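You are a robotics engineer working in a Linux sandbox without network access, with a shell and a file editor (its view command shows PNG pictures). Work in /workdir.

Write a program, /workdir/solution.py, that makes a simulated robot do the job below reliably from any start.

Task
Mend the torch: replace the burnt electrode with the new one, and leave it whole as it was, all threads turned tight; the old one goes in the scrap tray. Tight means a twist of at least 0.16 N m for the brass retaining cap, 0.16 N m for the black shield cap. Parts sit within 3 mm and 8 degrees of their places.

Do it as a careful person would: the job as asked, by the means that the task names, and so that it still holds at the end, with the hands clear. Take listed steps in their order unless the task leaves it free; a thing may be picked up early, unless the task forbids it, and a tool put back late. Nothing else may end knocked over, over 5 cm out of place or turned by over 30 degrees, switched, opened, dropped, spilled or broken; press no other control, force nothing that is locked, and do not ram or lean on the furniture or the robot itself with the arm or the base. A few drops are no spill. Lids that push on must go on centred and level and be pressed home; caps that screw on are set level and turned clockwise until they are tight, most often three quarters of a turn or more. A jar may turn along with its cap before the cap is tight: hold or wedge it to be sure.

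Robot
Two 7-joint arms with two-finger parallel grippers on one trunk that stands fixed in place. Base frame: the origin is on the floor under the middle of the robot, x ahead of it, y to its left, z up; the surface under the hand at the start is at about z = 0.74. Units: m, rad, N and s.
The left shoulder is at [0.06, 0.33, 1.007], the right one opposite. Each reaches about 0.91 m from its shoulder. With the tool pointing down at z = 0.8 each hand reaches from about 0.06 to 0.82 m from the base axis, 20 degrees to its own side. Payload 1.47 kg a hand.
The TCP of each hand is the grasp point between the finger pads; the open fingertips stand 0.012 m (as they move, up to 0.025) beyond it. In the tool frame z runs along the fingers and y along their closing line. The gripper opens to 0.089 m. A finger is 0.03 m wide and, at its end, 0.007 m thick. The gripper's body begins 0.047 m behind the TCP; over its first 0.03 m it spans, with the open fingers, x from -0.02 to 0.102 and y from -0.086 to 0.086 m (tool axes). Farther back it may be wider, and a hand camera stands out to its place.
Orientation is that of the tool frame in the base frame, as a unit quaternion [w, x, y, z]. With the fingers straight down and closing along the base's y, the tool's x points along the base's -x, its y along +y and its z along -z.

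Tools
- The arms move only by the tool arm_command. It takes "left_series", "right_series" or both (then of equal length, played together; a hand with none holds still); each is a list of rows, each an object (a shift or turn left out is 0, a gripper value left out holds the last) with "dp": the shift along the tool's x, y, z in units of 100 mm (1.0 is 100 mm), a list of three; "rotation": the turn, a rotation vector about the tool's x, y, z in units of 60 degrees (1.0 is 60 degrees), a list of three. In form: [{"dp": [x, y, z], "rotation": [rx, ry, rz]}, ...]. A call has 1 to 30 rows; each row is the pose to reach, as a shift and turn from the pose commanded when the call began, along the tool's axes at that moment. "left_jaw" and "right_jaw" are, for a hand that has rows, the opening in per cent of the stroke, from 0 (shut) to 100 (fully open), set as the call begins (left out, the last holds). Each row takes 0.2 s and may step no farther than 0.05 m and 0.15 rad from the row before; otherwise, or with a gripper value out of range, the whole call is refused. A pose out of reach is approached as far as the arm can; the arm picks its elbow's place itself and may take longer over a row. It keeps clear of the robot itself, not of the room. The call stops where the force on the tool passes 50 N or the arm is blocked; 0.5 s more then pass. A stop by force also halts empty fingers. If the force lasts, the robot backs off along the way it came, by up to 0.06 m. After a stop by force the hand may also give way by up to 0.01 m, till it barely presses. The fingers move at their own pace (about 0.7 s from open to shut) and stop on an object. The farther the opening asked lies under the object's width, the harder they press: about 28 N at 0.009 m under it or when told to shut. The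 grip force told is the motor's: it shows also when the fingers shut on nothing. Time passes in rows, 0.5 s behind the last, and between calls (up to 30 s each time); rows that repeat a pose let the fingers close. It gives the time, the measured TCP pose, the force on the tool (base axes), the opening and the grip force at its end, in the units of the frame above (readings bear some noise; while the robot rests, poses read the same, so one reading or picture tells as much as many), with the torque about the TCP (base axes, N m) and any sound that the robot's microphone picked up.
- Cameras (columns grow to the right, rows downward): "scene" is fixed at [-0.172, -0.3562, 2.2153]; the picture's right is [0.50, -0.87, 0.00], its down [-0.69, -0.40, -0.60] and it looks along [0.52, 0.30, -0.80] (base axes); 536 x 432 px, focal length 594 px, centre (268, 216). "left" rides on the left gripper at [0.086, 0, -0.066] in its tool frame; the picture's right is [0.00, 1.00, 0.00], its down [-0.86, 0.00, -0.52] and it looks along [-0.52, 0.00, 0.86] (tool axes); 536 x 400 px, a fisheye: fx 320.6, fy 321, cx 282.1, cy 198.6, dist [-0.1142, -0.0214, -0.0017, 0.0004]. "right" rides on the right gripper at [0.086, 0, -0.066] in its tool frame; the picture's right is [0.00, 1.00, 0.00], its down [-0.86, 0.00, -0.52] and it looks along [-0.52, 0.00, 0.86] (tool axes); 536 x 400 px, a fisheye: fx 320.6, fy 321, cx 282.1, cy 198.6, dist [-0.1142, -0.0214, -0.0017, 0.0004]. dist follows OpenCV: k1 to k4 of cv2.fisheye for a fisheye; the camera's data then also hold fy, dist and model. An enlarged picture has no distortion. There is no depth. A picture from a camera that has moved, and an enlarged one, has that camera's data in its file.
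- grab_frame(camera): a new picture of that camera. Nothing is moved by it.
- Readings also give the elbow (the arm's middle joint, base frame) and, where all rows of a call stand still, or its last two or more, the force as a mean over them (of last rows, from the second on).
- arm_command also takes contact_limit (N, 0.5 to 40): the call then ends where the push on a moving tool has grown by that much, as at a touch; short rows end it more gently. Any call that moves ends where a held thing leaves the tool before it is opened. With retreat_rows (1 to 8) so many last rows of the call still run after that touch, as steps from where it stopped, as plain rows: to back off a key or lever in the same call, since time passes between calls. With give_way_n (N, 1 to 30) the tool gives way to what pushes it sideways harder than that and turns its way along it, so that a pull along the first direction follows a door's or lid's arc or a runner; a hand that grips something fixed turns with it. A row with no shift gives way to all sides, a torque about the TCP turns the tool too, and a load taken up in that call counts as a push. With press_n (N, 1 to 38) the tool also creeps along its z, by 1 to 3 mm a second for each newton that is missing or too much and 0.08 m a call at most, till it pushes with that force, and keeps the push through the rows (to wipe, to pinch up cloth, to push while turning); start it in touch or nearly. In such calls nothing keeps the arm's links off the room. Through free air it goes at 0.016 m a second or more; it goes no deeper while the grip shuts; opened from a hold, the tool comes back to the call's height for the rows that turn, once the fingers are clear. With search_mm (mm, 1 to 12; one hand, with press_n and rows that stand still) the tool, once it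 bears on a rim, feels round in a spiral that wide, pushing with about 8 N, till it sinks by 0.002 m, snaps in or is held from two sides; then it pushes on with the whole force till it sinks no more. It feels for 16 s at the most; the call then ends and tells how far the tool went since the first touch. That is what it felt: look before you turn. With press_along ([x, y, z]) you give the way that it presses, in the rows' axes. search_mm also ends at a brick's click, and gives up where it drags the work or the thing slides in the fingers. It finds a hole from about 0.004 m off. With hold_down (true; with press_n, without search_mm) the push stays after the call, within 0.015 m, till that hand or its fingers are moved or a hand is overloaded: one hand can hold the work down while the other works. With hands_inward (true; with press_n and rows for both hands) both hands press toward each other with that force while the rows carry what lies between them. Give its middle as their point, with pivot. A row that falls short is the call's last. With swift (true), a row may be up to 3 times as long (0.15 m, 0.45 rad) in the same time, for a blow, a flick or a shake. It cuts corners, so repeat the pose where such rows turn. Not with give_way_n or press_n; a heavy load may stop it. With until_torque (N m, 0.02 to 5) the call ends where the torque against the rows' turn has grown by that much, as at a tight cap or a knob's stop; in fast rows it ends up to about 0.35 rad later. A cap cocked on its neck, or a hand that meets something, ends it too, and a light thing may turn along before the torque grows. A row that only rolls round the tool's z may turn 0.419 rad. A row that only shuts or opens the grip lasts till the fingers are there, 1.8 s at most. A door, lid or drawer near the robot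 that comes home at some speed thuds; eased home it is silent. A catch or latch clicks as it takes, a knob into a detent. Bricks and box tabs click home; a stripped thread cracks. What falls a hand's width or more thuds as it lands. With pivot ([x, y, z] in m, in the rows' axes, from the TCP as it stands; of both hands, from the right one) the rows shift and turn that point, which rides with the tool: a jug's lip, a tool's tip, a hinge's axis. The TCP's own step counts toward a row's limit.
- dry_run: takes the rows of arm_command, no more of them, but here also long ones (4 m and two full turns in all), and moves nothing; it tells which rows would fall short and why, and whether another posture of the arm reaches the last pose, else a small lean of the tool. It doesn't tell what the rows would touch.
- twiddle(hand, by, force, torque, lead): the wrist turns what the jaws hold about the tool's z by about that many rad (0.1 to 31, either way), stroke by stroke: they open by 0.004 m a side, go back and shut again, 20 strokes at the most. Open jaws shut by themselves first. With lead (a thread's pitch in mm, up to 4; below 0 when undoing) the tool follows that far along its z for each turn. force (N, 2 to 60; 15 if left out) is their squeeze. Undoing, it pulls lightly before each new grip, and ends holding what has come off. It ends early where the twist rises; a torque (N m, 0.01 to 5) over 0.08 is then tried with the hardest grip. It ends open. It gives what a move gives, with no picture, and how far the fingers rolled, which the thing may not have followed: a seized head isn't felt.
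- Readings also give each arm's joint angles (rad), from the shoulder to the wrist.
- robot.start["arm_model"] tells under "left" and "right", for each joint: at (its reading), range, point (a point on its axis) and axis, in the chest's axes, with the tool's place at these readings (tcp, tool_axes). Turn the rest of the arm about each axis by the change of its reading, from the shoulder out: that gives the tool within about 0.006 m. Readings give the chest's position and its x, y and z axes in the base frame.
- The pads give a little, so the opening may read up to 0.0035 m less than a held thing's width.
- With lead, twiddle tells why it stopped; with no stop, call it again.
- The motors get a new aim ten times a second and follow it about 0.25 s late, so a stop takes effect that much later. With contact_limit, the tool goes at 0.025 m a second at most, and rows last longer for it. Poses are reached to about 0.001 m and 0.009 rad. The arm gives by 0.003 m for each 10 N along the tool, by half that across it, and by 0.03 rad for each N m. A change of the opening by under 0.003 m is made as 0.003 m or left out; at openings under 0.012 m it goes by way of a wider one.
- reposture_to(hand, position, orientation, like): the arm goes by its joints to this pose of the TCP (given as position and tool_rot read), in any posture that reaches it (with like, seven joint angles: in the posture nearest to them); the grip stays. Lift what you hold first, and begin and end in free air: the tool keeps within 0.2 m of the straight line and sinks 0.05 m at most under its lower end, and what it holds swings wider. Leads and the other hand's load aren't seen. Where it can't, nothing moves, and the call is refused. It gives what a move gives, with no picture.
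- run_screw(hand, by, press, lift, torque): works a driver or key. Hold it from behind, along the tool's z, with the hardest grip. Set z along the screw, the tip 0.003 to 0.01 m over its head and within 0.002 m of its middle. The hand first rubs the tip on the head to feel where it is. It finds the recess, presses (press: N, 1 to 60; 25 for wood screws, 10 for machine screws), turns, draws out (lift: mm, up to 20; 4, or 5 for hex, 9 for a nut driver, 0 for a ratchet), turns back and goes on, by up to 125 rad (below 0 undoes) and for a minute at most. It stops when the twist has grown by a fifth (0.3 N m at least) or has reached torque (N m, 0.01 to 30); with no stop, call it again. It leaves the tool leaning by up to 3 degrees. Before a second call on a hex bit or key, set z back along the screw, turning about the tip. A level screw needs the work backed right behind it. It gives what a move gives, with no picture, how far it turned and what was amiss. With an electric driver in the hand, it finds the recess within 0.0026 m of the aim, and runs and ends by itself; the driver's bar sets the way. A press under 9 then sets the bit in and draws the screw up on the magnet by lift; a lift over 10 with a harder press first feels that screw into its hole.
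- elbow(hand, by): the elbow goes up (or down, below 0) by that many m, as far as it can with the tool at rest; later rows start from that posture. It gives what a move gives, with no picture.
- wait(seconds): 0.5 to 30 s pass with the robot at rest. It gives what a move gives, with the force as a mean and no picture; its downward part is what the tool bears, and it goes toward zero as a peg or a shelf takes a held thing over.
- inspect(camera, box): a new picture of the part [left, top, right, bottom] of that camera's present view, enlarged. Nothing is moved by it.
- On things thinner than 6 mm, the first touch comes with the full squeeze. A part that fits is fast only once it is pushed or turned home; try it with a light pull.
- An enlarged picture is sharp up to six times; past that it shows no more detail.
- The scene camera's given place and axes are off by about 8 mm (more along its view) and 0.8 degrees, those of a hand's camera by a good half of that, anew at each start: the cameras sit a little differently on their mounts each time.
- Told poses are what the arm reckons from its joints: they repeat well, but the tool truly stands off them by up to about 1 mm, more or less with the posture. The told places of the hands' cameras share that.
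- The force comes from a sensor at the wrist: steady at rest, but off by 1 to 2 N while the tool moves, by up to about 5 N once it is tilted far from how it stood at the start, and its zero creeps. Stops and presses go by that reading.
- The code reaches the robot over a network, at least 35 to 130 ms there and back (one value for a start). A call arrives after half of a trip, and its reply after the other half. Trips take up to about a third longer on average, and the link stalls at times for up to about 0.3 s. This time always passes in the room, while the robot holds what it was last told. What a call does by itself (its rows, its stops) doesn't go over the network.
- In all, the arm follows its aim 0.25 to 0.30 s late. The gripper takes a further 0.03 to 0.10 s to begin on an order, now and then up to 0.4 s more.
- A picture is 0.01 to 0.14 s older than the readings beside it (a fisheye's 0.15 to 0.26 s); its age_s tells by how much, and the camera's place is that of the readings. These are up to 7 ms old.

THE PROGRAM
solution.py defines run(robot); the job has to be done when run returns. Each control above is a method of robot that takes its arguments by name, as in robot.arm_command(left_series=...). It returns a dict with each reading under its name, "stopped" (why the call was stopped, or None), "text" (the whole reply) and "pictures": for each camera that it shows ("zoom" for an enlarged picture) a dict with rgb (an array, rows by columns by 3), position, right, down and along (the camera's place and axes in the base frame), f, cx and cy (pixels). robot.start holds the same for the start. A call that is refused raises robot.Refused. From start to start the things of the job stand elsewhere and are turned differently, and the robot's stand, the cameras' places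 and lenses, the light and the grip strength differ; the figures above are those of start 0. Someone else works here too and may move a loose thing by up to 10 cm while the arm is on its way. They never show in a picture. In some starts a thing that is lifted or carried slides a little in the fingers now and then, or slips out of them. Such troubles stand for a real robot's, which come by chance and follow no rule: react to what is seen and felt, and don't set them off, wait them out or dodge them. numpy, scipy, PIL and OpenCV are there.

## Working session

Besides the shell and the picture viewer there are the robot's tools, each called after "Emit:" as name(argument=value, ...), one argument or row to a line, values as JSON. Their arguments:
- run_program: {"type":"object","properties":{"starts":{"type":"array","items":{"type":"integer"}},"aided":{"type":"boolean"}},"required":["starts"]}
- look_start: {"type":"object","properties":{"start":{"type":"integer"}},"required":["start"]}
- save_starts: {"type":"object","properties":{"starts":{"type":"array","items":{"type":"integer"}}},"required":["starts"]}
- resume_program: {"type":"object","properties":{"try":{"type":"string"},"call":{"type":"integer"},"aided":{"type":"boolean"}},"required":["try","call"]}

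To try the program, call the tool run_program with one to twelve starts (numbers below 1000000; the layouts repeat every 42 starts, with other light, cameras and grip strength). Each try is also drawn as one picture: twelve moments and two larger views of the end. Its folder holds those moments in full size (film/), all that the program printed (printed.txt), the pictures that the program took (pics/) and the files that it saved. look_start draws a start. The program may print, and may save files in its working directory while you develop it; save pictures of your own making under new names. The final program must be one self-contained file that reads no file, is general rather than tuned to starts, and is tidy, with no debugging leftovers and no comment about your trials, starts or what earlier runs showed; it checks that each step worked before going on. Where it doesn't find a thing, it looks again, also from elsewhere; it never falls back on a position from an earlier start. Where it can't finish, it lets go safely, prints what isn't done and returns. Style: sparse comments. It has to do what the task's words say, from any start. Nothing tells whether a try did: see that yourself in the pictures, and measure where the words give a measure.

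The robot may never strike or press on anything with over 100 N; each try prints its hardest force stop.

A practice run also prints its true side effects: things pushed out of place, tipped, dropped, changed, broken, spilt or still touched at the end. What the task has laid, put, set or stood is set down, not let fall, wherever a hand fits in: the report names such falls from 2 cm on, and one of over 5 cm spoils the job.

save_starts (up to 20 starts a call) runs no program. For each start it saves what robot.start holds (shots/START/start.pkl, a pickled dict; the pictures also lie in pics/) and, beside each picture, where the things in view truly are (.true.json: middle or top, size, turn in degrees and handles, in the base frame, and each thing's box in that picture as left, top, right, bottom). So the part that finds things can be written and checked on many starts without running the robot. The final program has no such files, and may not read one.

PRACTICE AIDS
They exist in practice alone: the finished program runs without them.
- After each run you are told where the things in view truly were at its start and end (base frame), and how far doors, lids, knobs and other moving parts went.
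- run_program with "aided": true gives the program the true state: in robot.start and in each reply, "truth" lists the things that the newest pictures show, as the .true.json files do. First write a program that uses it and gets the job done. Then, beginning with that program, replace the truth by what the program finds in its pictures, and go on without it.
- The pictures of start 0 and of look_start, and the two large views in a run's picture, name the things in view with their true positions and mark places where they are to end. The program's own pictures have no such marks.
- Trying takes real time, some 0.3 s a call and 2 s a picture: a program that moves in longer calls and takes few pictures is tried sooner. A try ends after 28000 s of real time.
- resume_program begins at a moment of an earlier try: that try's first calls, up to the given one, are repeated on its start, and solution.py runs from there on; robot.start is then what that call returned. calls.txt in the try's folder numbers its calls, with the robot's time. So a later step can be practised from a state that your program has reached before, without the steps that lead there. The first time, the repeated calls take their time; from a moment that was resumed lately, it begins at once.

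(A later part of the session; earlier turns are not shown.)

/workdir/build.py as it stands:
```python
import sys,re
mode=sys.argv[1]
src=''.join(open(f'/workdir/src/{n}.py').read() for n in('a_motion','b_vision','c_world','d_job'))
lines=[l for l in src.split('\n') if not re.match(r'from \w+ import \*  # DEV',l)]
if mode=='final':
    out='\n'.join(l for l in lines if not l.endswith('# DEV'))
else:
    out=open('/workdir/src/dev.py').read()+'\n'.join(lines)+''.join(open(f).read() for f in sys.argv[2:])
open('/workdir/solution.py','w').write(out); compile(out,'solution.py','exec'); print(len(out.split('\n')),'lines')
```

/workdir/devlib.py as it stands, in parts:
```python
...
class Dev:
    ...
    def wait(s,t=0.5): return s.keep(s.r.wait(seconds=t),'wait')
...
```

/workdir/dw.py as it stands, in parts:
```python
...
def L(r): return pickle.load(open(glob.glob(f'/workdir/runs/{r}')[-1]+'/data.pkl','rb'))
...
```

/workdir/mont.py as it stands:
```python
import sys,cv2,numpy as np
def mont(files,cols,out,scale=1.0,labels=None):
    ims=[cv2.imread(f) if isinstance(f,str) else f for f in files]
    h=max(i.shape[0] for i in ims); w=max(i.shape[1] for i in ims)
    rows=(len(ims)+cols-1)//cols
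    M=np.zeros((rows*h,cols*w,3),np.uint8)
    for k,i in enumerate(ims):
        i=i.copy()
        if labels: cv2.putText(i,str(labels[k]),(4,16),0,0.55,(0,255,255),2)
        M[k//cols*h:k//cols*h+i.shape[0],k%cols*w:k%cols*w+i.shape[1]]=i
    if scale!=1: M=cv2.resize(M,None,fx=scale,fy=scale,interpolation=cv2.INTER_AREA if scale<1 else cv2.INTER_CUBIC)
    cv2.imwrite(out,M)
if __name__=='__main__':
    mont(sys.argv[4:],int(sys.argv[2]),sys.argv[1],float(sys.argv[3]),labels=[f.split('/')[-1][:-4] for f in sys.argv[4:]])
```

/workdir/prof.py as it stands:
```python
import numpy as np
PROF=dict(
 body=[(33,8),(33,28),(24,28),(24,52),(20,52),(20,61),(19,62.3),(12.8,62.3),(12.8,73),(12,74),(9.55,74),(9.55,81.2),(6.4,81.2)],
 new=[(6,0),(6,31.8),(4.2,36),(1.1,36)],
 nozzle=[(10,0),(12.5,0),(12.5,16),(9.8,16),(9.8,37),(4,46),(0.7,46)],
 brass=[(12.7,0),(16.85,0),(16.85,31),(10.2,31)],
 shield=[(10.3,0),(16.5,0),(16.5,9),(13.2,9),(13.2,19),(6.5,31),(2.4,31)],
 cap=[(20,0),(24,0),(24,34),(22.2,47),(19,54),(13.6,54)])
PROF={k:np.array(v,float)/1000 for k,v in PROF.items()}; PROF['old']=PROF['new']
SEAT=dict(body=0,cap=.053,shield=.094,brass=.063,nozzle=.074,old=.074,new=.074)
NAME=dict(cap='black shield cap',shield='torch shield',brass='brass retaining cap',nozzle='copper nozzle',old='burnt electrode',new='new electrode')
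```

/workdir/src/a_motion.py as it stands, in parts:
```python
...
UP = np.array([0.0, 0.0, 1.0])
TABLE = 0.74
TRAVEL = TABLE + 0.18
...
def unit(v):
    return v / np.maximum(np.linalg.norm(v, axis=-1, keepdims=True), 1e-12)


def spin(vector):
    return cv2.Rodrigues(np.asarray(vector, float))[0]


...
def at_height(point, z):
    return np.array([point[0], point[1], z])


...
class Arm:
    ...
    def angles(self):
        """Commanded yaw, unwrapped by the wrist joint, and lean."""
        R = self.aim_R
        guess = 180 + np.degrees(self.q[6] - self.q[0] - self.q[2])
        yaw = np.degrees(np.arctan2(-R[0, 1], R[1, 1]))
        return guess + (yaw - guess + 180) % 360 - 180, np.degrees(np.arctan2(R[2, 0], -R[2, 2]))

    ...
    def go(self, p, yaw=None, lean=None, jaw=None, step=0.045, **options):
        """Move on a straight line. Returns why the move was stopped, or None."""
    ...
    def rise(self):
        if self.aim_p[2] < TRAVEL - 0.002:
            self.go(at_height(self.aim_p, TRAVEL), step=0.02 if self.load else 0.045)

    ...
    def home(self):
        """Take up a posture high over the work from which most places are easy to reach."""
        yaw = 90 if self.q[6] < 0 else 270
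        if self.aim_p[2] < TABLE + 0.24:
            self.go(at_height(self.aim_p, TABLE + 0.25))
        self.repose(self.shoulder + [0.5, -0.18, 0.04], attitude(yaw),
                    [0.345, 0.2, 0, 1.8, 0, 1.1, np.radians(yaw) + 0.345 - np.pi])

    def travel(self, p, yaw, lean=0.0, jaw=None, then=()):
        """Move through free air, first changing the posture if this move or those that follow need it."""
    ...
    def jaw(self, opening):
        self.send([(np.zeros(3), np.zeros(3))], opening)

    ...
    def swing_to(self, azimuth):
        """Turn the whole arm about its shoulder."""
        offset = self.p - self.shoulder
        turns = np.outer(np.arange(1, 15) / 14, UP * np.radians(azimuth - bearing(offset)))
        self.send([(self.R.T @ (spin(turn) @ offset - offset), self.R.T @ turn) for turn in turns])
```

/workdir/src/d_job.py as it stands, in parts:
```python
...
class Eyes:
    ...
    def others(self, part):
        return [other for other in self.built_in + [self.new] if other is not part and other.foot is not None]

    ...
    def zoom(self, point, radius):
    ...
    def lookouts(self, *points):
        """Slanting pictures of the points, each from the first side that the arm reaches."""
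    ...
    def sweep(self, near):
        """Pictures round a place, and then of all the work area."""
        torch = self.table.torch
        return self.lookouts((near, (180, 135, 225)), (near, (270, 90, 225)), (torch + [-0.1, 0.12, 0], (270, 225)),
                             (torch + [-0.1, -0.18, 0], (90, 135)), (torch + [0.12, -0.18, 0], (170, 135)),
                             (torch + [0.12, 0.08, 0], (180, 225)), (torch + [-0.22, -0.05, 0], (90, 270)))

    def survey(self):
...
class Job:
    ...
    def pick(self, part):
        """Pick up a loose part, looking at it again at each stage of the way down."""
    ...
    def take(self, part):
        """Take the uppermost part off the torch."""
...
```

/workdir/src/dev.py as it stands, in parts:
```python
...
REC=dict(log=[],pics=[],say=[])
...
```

```bash
cd /workdir && cat sp.py && cat showlog.py && cat dw.py && grep -n "" runs/026_start171/say.txt | sed -n '/HANDLE new/,$p' | cut -c1-170 | tail -150
```

```text
from dw import *
r=sys.argv[1]; D=L(r); ids=[int(x) for x in sys.argv[2:]]
ims=[((D['pics'][i]['pic']['rgb'][:,:,::-1]/255.)**.75*255).astype(np.uint8) for i in ids]
mont(ims,min(4,len(ims)),'/workdir/v/a.png',labels=ids,scale=1 if len(ims)<=6 else .75)
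for i in ids: p=D['pics'][i]; print(i,p['n'],p['p'],'yaw %.0f'%(np.degrees(np.arctan2(-p['R'][0,1],p['R'][1,1]))%360),p['w'])
import pickle,sys,numpy as np
np.set_printoptions(precision=4, suppress=True, linewidth=220)
D=pickle.load(open(f'runs/{sys.argv[1]}/data.pkl','rb'))
a,b=int(sys.argv[2]),int(sys.argv[3])
for i,l in enumerate(D['log']):
    if not a<=i<b: continue
    R=l['R']; yaw=np.degrees(np.arctan2(-R[0,1],R[1,1]))%360
    if len(sys.argv)>4 and not(l['stop'] or any('heard' in t or 'leant' in t for t in l['text'])): continue
    print(i,l['t'],l['p'],'y%.0f'%yaw,'w',l['w'],'F',l['F'],'el %.2f'%l['elbow'][1],l['held'],(l['stop'] or '')[:70].replace('stopped in row ','').replace('(left hand): ',''),[t for t in l['text'] if 'heard' in t or 'leant' in t] or '')
import sys; sys.path.insert(0,'/workdir/src')
import pickle,glob,time,types
from c_world import *
from mont import mont
from prof import NAME
np.set_printoptions(precision=3, suppress=True, linewidth=220)
def L(r): return pickle.load(open(glob.glob(f'/workdir/runs/{r}')[-1]+'/data.pkl','rb'))
def V(p,m=np.zeros(6)): return View(p['pic'],types.SimpleNamespace(p=p['p'],R=p['R'],width=p['w']),m)
RUNS=['021_start103']+['022_start%d'%s for s in(100,101,102,104,105,106,107,108,109,116)]
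M=pickle.load(open('/workdir/mounts.pkl','rb'))
def hmap(h,s=2):
    im=cv2.applyColorMap((np.sqrt(np.clip(h/.3,0,1))*255).astype(np.uint8),cv2.COLORMAP_TURBO); im[h==0]=255
    return cv2.resize(im[::-1,::-1],None,fx=s,fy=s,interpolation=cv2.INTER_NEAREST)
32:[c130 p30] HANDLE new electrode fit_on False
33:[c130 p30] choose (array([0.7912, 0.1677, 0.779 ]), np.float64(170.0), 20) 3 False
34:[c131 p31]   match new electrode [0.7913 0.1677 0.74  ] [0. 0. 1.] [0.6781] 0.8666667
35:[c132 p32]   match new electrode [0.7914 0.1674 0.74  ] [0. 0. 1.] [0.5863] 0.93333334
36:[c135 p33]   match new electrode [0.7914 0.1674 0.74  ] [0. 0. 1.] [0.5491] 0.71666664
37:[c138 p33] choose (array([0.5747, 0.3132, 0.7797]), 180, np.float64(20.105438351505114)) 3 False
38:[c139 p33] SOUND ['heard: thud'] [0.5745 0.3134 0.9205]
39:[c139 p33] find new electrode [0.5745 0.3134 0.9205]
40:[c140 p35]   match new electrode [0.5972 0.2875 0.74  ] [0. 0. 1.] [0.5097] 0.8666667
41:[c140 p36]   match new electrode [0.4611 0.2318 0.74  ] [0. 0. 1.] [0.3083] 0.6373698
42:[c140 p37]   match new electrode [0.5818 0.2918 0.776 ] [ 0.  0. -1.] [0.5724] 0.7949219
43:[c140 p37]   match new electrode [0.5772 0.2933 0.746 ] [ 0.9636 -0.2657  0.0295] [0.5479] 0.82877606
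44:[c140 p37]   match new electrode [0.6112 0.2838 0.746 ] [-0.962   0.2724  0.0209] [0.6319] 0.8041667
45:[c140 p37]   match new electrode [0.5973 0.2876 0.74  ] [0. 0. 1.] [0.5332] 0.8666667
46:[c140 p37]   match new electrode [0.5772 0.293  0.746 ] [ 0.9683 -0.2484  0.027 ] [0.5362] 0.86002606
47:[c140 p37]   match new electrode [0.5785 0.296  0.746 ] [ 0.9271 -0.3747  0.0078] [0.3618] 0.8666667
48:[c140 p37]   match new electrode [0.6112 0.2837 0.746 ] [-0.9609  0.2764  0.0136] [0.6229] 0.80390626
49:[c140 p37]   match new electrode [0.5848 0.305  0.746 ] [ 0.7535 -0.6574 -0.003 ] [0.2285] 0.6
50:[c140 p37] found new electrode [0.6112 0.2838 0.746 ] [-0.962   0.2724  0.0209]
51:[c140 p37] HANDLE new electrode fit_on False
52:[c140 p37] choose (array([0.5844, 0.2914, 0.7706]), np.float64(344.19082105065536), -28) 0 False
53:[c142 p38]   match new electrode [0.6116 0.2841 0.746 ] [-0.9593  0.2799  0.0379] [0.5892] 1.0
54:[c143 p39]   match new electrode [0.6113 0.2837 0.746 ] [-0.9621  0.272   0.0198] [0.6688] 0.6
55:[c146 p40]   match new electrode [0.6114 0.2835 0.746 ] [-0.962   0.2727  0.0089] [0.6164] 0.33333334
56:[c151 p40] choose (array([0.6588, 0.3132, 0.77  ]), 180, np.float64(58.0)) 2 True
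57:[c155 p40] gap new electrode 0.0003704 [-0.7  0.1  0.3]
58:[c157 p41]   match new electrode [0.6823 0.3133 0.74  ] [0. 0. 1.] [0.6403] 0.8
59:[c157 p41] HANDLE new electrode fit_on False
60:[c158 p41] choose (array([0.6823, 0.3133, 0.779 ]), 195, 0) 3 False
61:[c160 p42]   match new electrode [0.6819 0.3129 0.74  ] [0. 0. 1.] [0.7761] 0.6666667
62:[c161 p43]   match new electrode [0.682  0.3129 0.74  ] [0. 0. 1.] [0.7209] 0.46666667
63:[c164 p44]   match new electrode [0.6823 0.313  0.74  ] [0. 0. 1.] [0.6351] 0.26666668
64:[c169 p44] gap new electrode 0.001608 [-0.1  0.2  0.1]
65:[c172 p45]   match new electrode [0.6503 0.2091 0.8147] [0. 0. 1.] [0.5731] 0.7388021
66:[c172 p45] HANDLE nozzle fit_on False
67:[c172 p45] choose (array([0.4545, 0.2295, 0.784 ]), 90, 0) 3 False
68:[c173 p46]   match nozzle [0.4549 0.2292 0.74  ] [0. 0. 1.] [0.7745] 1.0
69:[c174 p47]   match nozzle [0.4545 0.2293 0.74  ] [0. 0. 1.] [0.6567] 0.53333336
70:[c177 p48]   match nozzle [0.4547 0.2292 0.74  ] [0. 0. 1.] [0.6472] 0.4
71:[c182 p48] gap nozzle 0.0003977 [0.  0.1 0. ]
72:[c185 p49]   match nozzle [0.6505 0.2095 0.8139] [0. 0. 1.] [0.617] 0.93333334
73:[c185 p49] HANDLE brass retaining cap fit_on False
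74:[c185 p49] choose (array([0.5022, 0.1571, 0.771 ]), 90, 0) 3 False
75:[c186 p50]   match brass retaining cap [0.5024 0.1574 0.74  ] [0. 0. 1.] [0.7553] 0.93333334
76:[c187 p51]   match brass retaining cap [0.5021 0.1571 0.74  ] [0. 0. 1.] [0.6667] 1.0
77:[c190 p52]   match brass retaining cap [0.5022 0.1572 0.74  ] [0. 0. 1.] [0.7038] 0.73333335
78:[c195 p52] gap brass retaining cap 0.004793 [-0.1  0.1 -0.1]
79:[c218 p53]   match brass retaining cap [0.6499 0.2092 0.8028] [0. 0. 1.] [0.6147] 0.54375
80:[c223 p54]   match brass retaining cap [0.6501 0.2091 0.8032] [0. 0. 1.] [0.5334] 1.0
81:[c223 p54] HANDLE shield fit_on False
82:[c223 p54] choose (array([0.5143, 0.3005, 0.767 ]), 90, 0) 3 False
83:[c224 p55]   match shield [0.5144 0.3004 0.74  ] [0. 0. 1.] [0.7635] 0.8041667
84:[c225 p56]   match shield [0.5142 0.3003 0.74  ] [0. 0. 1.] [0.6056] 0.8
85:[c228 p57]   match shield [0.5142 0.3005 0.74  ] [0. 0. 1.] [0.6518] 0.73333335
86:[c231 p57] find shield [0.5135 0.3004 0.8776]
87:[c233 p59]   match shield [0.5561 0.2186 0.74  ] [0. 0. 1.] [0.2884] 0.2
88:[c233 p60]   match shield [ 0.7763 -0.102   0.74  ] [0. 0. 1.] [0.3047] 0.26458332
89:[c233 p61]   match shield [ 0.6069 -0.0376  0.74  ] [0. 0. 1.] [0.2677] 0.33697918
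90:[c233 p62]   match shield [ 0.7679 -0.0911  0.7585] [ 0.523  -0.7802 -0.3433] [0.3519] 0.30885416
91:[c233 p62]   match shield [ 0.7667 -0.0921  0.7585] [ 0.6554 -0.6715 -0.3456] [0.3511] 0.06542969
92:[c233 p62]   match shield [ 0.7686 -0.0902  0.7585] [ 0.3655 -0.8665 -0.3399] [0.3366] 0.7673177
93:[c233 p62]   match shield [ 0.7658 -0.0931  0.7585] [ 0.7881 -0.5143 -0.3383] [0.3428] 0.6666667
94:[c233 p62]   match shield [ 0.7692 -0.0898  0.7585] [ 0.1915 -0.9222 -0.3359] [0.3007] 0.8666667
95:[c233 p62]   match shield [ 0.7648 -0.0938  0.7585] [ 0.8542 -0.3967 -0.3361] [0.3367] 0.8
96:[c233 p62]   match shield [ 0.7775 -0.0941  0.7585] [ 0.0982 -0.9385 -0.331 ] [0.2089] 0.73333335
97:[c233 p62]   match shield [ 0.7851 -0.1109  0.7585] [-0.6595  0.6735 -0.334 ] [0.3185] 0.4875
98:[c233 p63]   match shield [0.5523 0.2249 0.771 ] [ 0.  0. -1.] [0.338] 0.33333334
99:[c233 p63]   match shield [0.5524 0.2256 0.7585] [ 0.778  -0.5145 -0.3607] [0.2536] 0.13333334
100:[c233 p63]   match shield [0.5505 0.2242 0.7585] [ 0.9077 -0.3037 -0.2895] [0.2572] 0.26666668
101:[c233 p63]   match shield [0.5487 0.2218 0.7585] [ 0.5975 -0.749  -0.2863] [0.2329] 0.27291667
102:[c233 p63]   match shield [0.5492 0.2226 0.7585] [ 0.9563 -0.0566 -0.287 ] [0.2504] 0.25416666
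103:[c233 p63]   match shield [0.5555 0.2178 0.74  ] [0. 0. 1.] [0.28] 0.26666668
104:[c233 p63]   match shield [0.5558 0.2236 0.7585] [ 0.9498  0.066  -0.3058] [0.252] 0.6666667
105:[c233 p63]   match shield [0.5459 0.2183 0.7585] [ 0.8346  0.4415 -0.3293] [0.1743] 0.06666667
106:[c233 p64]   match shield [ 0.5974 -0.0194  0.771 ] [ 0.  0. -1.] [0.2998] 0.96458334
107:[c233 p64]   match shield [ 0.5988 -0.0241  0.7585] [ 0.2877 -0.9039 -0.3166] [0.2794] 0.13046876
108:[c233 p64]   match shield [ 0.5998 -0.024   0.7585] [ 0.4877 -0.8136 -0.3164] [0.2551] 0.00390625
109:[c233 p64]   match shield [ 0.6011 -0.0227  0.7585] [ 0.0396 -0.9512 -0.3061] [0.2802] 0.37298176
110:[c233 p64]   match shield [ 0.6068 -0.0372  0.74  ] [0. 0. 1.] [0.2706] 0.33854166
111:[c234 p66]   match shield [0.5426 0.235  0.74  ] [0. 0. 1.] [0.2887] 1.0
112:[c234 p67]   match shield [ 0.7803 -0.0375  0.74  ] [0. 0. 1.] [0.4067] 0.4654297
113:[c234 p68]   match shield [ 0.9738 -0.1177  0.74  ] [0. 0. 1.] [0.1528] 1.0
114:[c234 p69]   match shield [ 0.7707 -0.0288  0.7585] [ 0.6645 -0.6608 -0.3489] [0.421] 0.62923175
115:[c234 p69]   match shield [ 0.7694 -0.0304  0.7585] [ 0.7951 -0.5013 -0.3414] [0.4274] 0.6223958
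116:[c234 p69]   match shield [ 0.772  -0.0274  0.7585] [ 0.5307 -0.7749 -0.3434] [0.4208] 0.71282554
117:[c234 p69]   match shield [ 0.7686 -0.0314  0.7585] [ 0.8679 -0.366  -0.3358] [0.4206] 0.6970052
118:[c234 p69]   match shield [ 0.7685 -0.0324  0.7585] [ 0.9054 -0.2585 -0.3368] [0.4412] 0.72083336
119:[c234 p69]   match shield [ 0.7727 -0.0264  0.7585] [ 0.4197 -0.8453 -0.3306] [0.3964] 0.72115886
120:[c234 p69]   match shield [ 0.7731 -0.0317  0.771 ] [ 0.  0. -1.] [0.2998] 0.70904946
121:[c234 p69]   match shield [ 0.7686 -0.035   0.7585] [ 0.9365  0.1135 -0.3317] [0.2728] 0.7270833
122:[c234 p70]   match shield [ 0.9299 -0.1415  0.7585] [ 0.4251  0.8552 -0.2966] [0.6221] 0.8
123:[c234 p70]   match shield [ 0.9514 -0.1194  0.7585] [ 0.2601  0.9276 -0.2683] [0.2776] 1.0
124:[c234 p70]   match shield [ 0.9668 -0.1063  0.7585] [ 0.8129 -0.4953 -0.3065] [0.2058] 1.0
125:[c234 p70]   match shield [ 0.9809 -0.1306  0.7585] [ 0.0585  0.9506 -0.3047] [0.2999] 1.0
126:[c234 p70]   match shield [ 0.9683 -0.1077  0.7585] [ 0.9188 -0.2468 -0.308 ] [0.2049] 0.81471354
127:[c234 p70]   match shield [ 0.9681 -0.1078  0.7585] [ 0.4506 -0.84   -0.3024] [0.2168] 1.0
128:[c234 p70]   match shield [ 0.9516 -0.1153  0.7585] [ 0.0251  0.9446 -0.3272] [0.2383] 1.0
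129:[c234 p70]   match shield [ 0.9573 -0.1046  0.7585] [ 0.6718 -0.6742 -0.3069] [0.201] 1.0
130:[c234 p70] found shield [ 0.9299 -0.1415  0.7585] [ 0.4251  0.8552 -0.2966]
131:[c234 p70] HANDLE shield fit_on False
```

```bash
cd /workdir && python sp.py 026_start171 55 56 57 58 59 60 61 62 63 64 69 70
```

```text
55 224 [0.514 0.3   0.92 ] yaw 90 0.0488
56 225 [0.514 0.3   0.813] yaw 90 0.0488
57 228 [0.514 0.3   0.767] yaw 90 0.0488
58 233 [0.363 0.301 0.98 ] yaw 180 0.0
59 233 [0.363 0.301 0.98 ] yaw 180 0.0
60 233 [0.363 0.301 0.98 ] yaw 180 0.0
61 233 [0.363 0.301 0.98 ] yaw 180 0.0
62 233 [0.363 0.301 0.98 ] yaw 180 0.0
63 233 [0.363 0.301 0.98 ] yaw 180 0.0
64 233 [0.363 0.301 0.98 ] yaw 180 0.0
69 234 [0.513 0.15  0.979] yaw 270 0.0
70 234 [0.513 0.15  0.979] yaw 270 0.0
```

View /workdir/v/a.png

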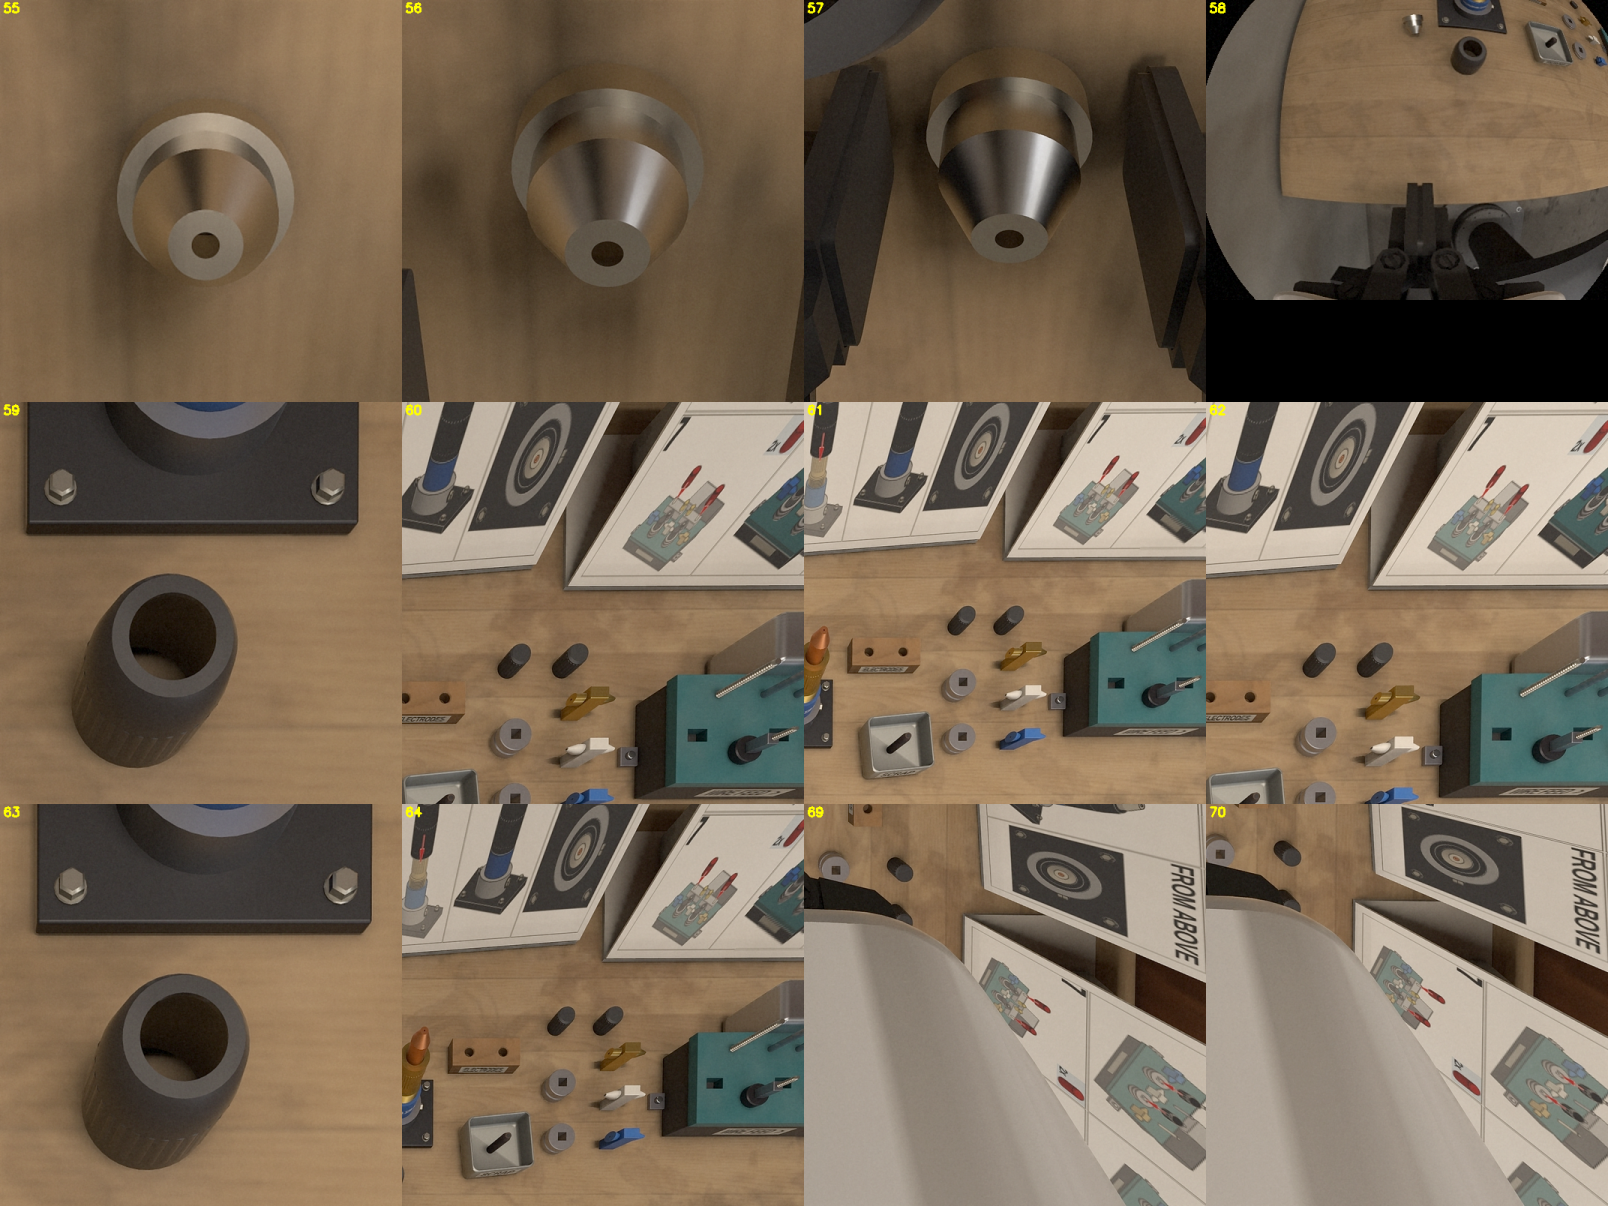

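```bash
cd /workdir && python - <<'E'
from dw import *
D=L('025_start127')
for i in (36,37,38,39,40):
    t=D['pics'][i]['truth']
    print(i,{k:v for k,v in t.items() if 'new el' in k})
print([l for l in D['say'] if 'choose' in l or 'HANDLE' in l or 'found' in l][-12:])
print(NAME)
print(D['table']['torch'],D['table']['wall'])
E
cat mont.py; cat layouts.py | head -30
```

```text
36 {'new electrode': {'name': 'new electrode', 'centre': [0.365, 0.128, 0.746], 'size': [0.012, 0.012, 0.036], 'yaw': 112.0, 'tilt': 90, 'foot_top_z': [0.738, 0.754]}}
37 {'new electrode': {'name': 'new electrode', 'centre': [0.365, 0.128, 0.746], 'size': [0.012, 0.012, 0.036], 'yaw': 112.0, 'tilt': 90, 'foot_top_z': [0.738, 0.754]}}
38 {'new electrode': {'name': 'new electrode', 'centre': [0.365, 0.128, 0.746], 'size': [0.012, 0.012, 0.036], 'yaw': 112.0, 'tilt': 90, 'foot_top_z': [0.738, 0.754]}}
39 {'new electrode': {'name': 'new electrode', 'centre': [0.365, 0.128, 0.746], 'size': [0.012, 0.012, 0.036], 'yaw': 112.0, 'tilt': 90, 'foot_top_z': [0.738, 0.754]}}
40 {'new electrode': {'name': 'new electrode', 'centre': [0.405, 0.231, 0.9], 'size': [0.012, 0.012, 0.036], 'yaw': -1.0, 'tilt': 92, 'foot_top_z': [0.891, 0.909]}}
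['[c113 p24] choose (array([0.5129, 0.3011, 0.7844]), 90, np.float64(0.16208130496295325)) 3 False', '[c118 p26] HANDLE burnt electrode scrap True', '[c124 p27] choose (array([0.6169, 0.073 , 0.7828]), 90, 0) 3 False', '[c125 p28] choose (array([0.6089, 0.065 , 0.7828]), 90, 0) 3 False', '[c131 p31] HANDLE new electrode fit_on False', '[c131 p31] choose (array([0.6777, 0.2087, 0.779 ]), 90, 0) 3 False', '[c145 p36] found new electrode [0.3489 0.1194 0.746 ] [ 0.9285  0.3714 -0.0033]', '[c145 p36] HANDLE new electrode fit_on False', '[c145 p36] choose (array([0.3623, 0.1248, 0.7664]), np.float64(201.80155535283308), 0) 3 False', '[c153 p39] choose (array([0.4049, 0.2321, 0.7661]), 90, np.float64(-2.1500525027739172)) 3 False', '[c158 p41] HANDLE new electrode fit_on False', '[c159 p41] choose (array([0.4049, 0.2199, 0.7706]), np.float64(90.1157513756185), -28) 3 False']
{'cap': 'black shield cap', 'shield': 'torch shield', 'brass': 'brass retaining cap', 'nozzle': 'copper nozzle', 'old': 'burnt electrode', 'new': 'new electrode'}
[0.601 0.209 0.74 ] 0.5371067979140284
import sys,cv2,numpy as np
def mont(files,cols,out,scale=1.0,labels=None):
    ims=[cv2.imread(f) if isinstance(f,str) else f for f in files]
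    h=max(i.shape[0] for i in ims); w=max(i.shape[1] for i in ims)
    rows=(len(ims)+cols-1)//cols
    M=np.zeros((rows*h,cols*w,3),np.uint8)
    for k,i in enumerate(ims):
        i=i.copy()
        if labels: cv2.putText(i,str(labels[k]),(4,16),0,0.55,(0,255,255),2)
        M[k//cols*h:k//cols*h+i.shape[0],k%cols*w:k%cols*w+i.shape[1]]=i
    if scale!=1: M=cv2.resize(M,None,fx=scale,fy=scale,interpolation=cv2.INTER_AREA if scale<1 else cv2.INTER_CUBIC)
    cv2.imwrite(out,M)
if __name__=='__main__':
    mont(sys.argv[4:],int(sys.argv[2]),sys.argv[1],float(sys.argv[3]),labels=[f.split('/')[-1][:-4] for f in sys.argv[4:]])
import json,numpy as np,glob
def things(s):
    t={}
    for f in glob.glob(f'shots/{s}/pics/*.true.json'):
        for x in json.load(open(f))['things']: t.setdefault(x['name'],x)
    return t
if __name__=='__main__':
  for s in range(42):
    t=things(s); T=np.array(t['black shield cap']['centre'][:2]); 
    if 'new electrode' not in t: print(s,T,'no electrode in view'); continue
    E=np.array(t['new electrode']['centre'][:2]); Y=np.array(t['scrap tray']['centre'][:2]) if 'scrap tray' in t else T*np.nan
    near=sorted((np.linalg.norm(np.array(x['centre'][:2])-E),n) for n,x in t.items() if 'centre' in x and n not in('new electrode','torch shield'))[:2]
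    print(s,T,'E-T',(E-T).round(3),'L %.3f R %.3f'%(np.linalg.norm(E-[.06,.33]),np.linalg.norm(E-[.06,-.33])),'tray',(Y-T).round(2),'L %.3f'%np.linalg.norm(Y-[.06,.33]),[(round(d,3),n) for d,n in near])
```

```bash
cd /workdir && cat > inj_data.py <<'E'

# data collection: let each part fall on its way and take pictures of it
TRUTH={}
_PIC=PIC
def PIC(arm,view,r):
    _PIC(arm,view,r); TRUTH.update(REC['pics'][-1]['truth'])
def _mend(self):
    Arm(self.robot, "right").swing_to(-35); a=self.arm; e=self.eyes
    a.home(); a.jaw(0); e.survey(); T=e.table.torch
    rng=np.random.default_rng(int(abs(e.mount[0])*1e7)); REC['drops']=[]
    names={'shield':'torch shield','nozzle':'copper nozzle'}
    for part in (e.cap,e.shield,e.brass,e.nozzle,e.old,e.new):
        if not (self.take(part) if part.in_torch else self.pick(part)): continue
        a.rise(); ang=rng.uniform(100,230); r=rng.uniform(.03,.17)
        p=at_height(T,TRAVEL)+spin(UP*np.radians(ang))@[r,0,0]
        try:
            a.travel(p+unit(a.aim_p-p)*.03,a.angles()[0],0); a.load=None
            a.go(p+unit(p-a.aim_p)*.04,jaw=.07,step=.015)
        except Dropped: pass
        self.robot.wait(seconds=3); TRUTH.clear(); name=names.get(part.name,part.name)
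        d=dict(name=name,near=a.p.copy(),others=[(o.name,o.foot,o.axis) for o in e.others(part)],first=len(REC['pics']))
        part.in_torch=False; part.foot=None
        for v in e.lookouts((a.p,(180,135,225)),(a.p,(270,90,225))): pass
        d['second']=len(REC['pics'])
        if name not in TRUTH:
            for v in e.sweep(T):
                if name in TRUTH: break
        t=TRUTH.get(name); d['third']=len(REC['pics'])
        if t:
            c=np.array(t['centre']); aim=at_height(c,TABLE+.01)+rng.normal(0,.006,3)*[1,1,0]
            if c[2]>TABLE+.05: aim[2]=c[2]
            for v in e.lookouts((aim,(180,135,225)),(aim,(270,90,225))): e.zoom(aim,part.height/2+.025)
            t=TRUTH[name]; c=np.array(t['centre'])
            part.axis=UP; part.foot=c-UP*part.height/2
            print(name,'from',d['near'][:2]-T[:2],'at',c-T,'tilt',t.get('tilt',0))
        else: print(name,'LOST')
        d['truth']=t; d['end']=len(REC['pics']); REC['drops'].append(d)
        if t and c[2]>TABLE+.05: break
Job.mend=_mend
E
python build.py dev inj_data.py
```

```text
1142 lines
```

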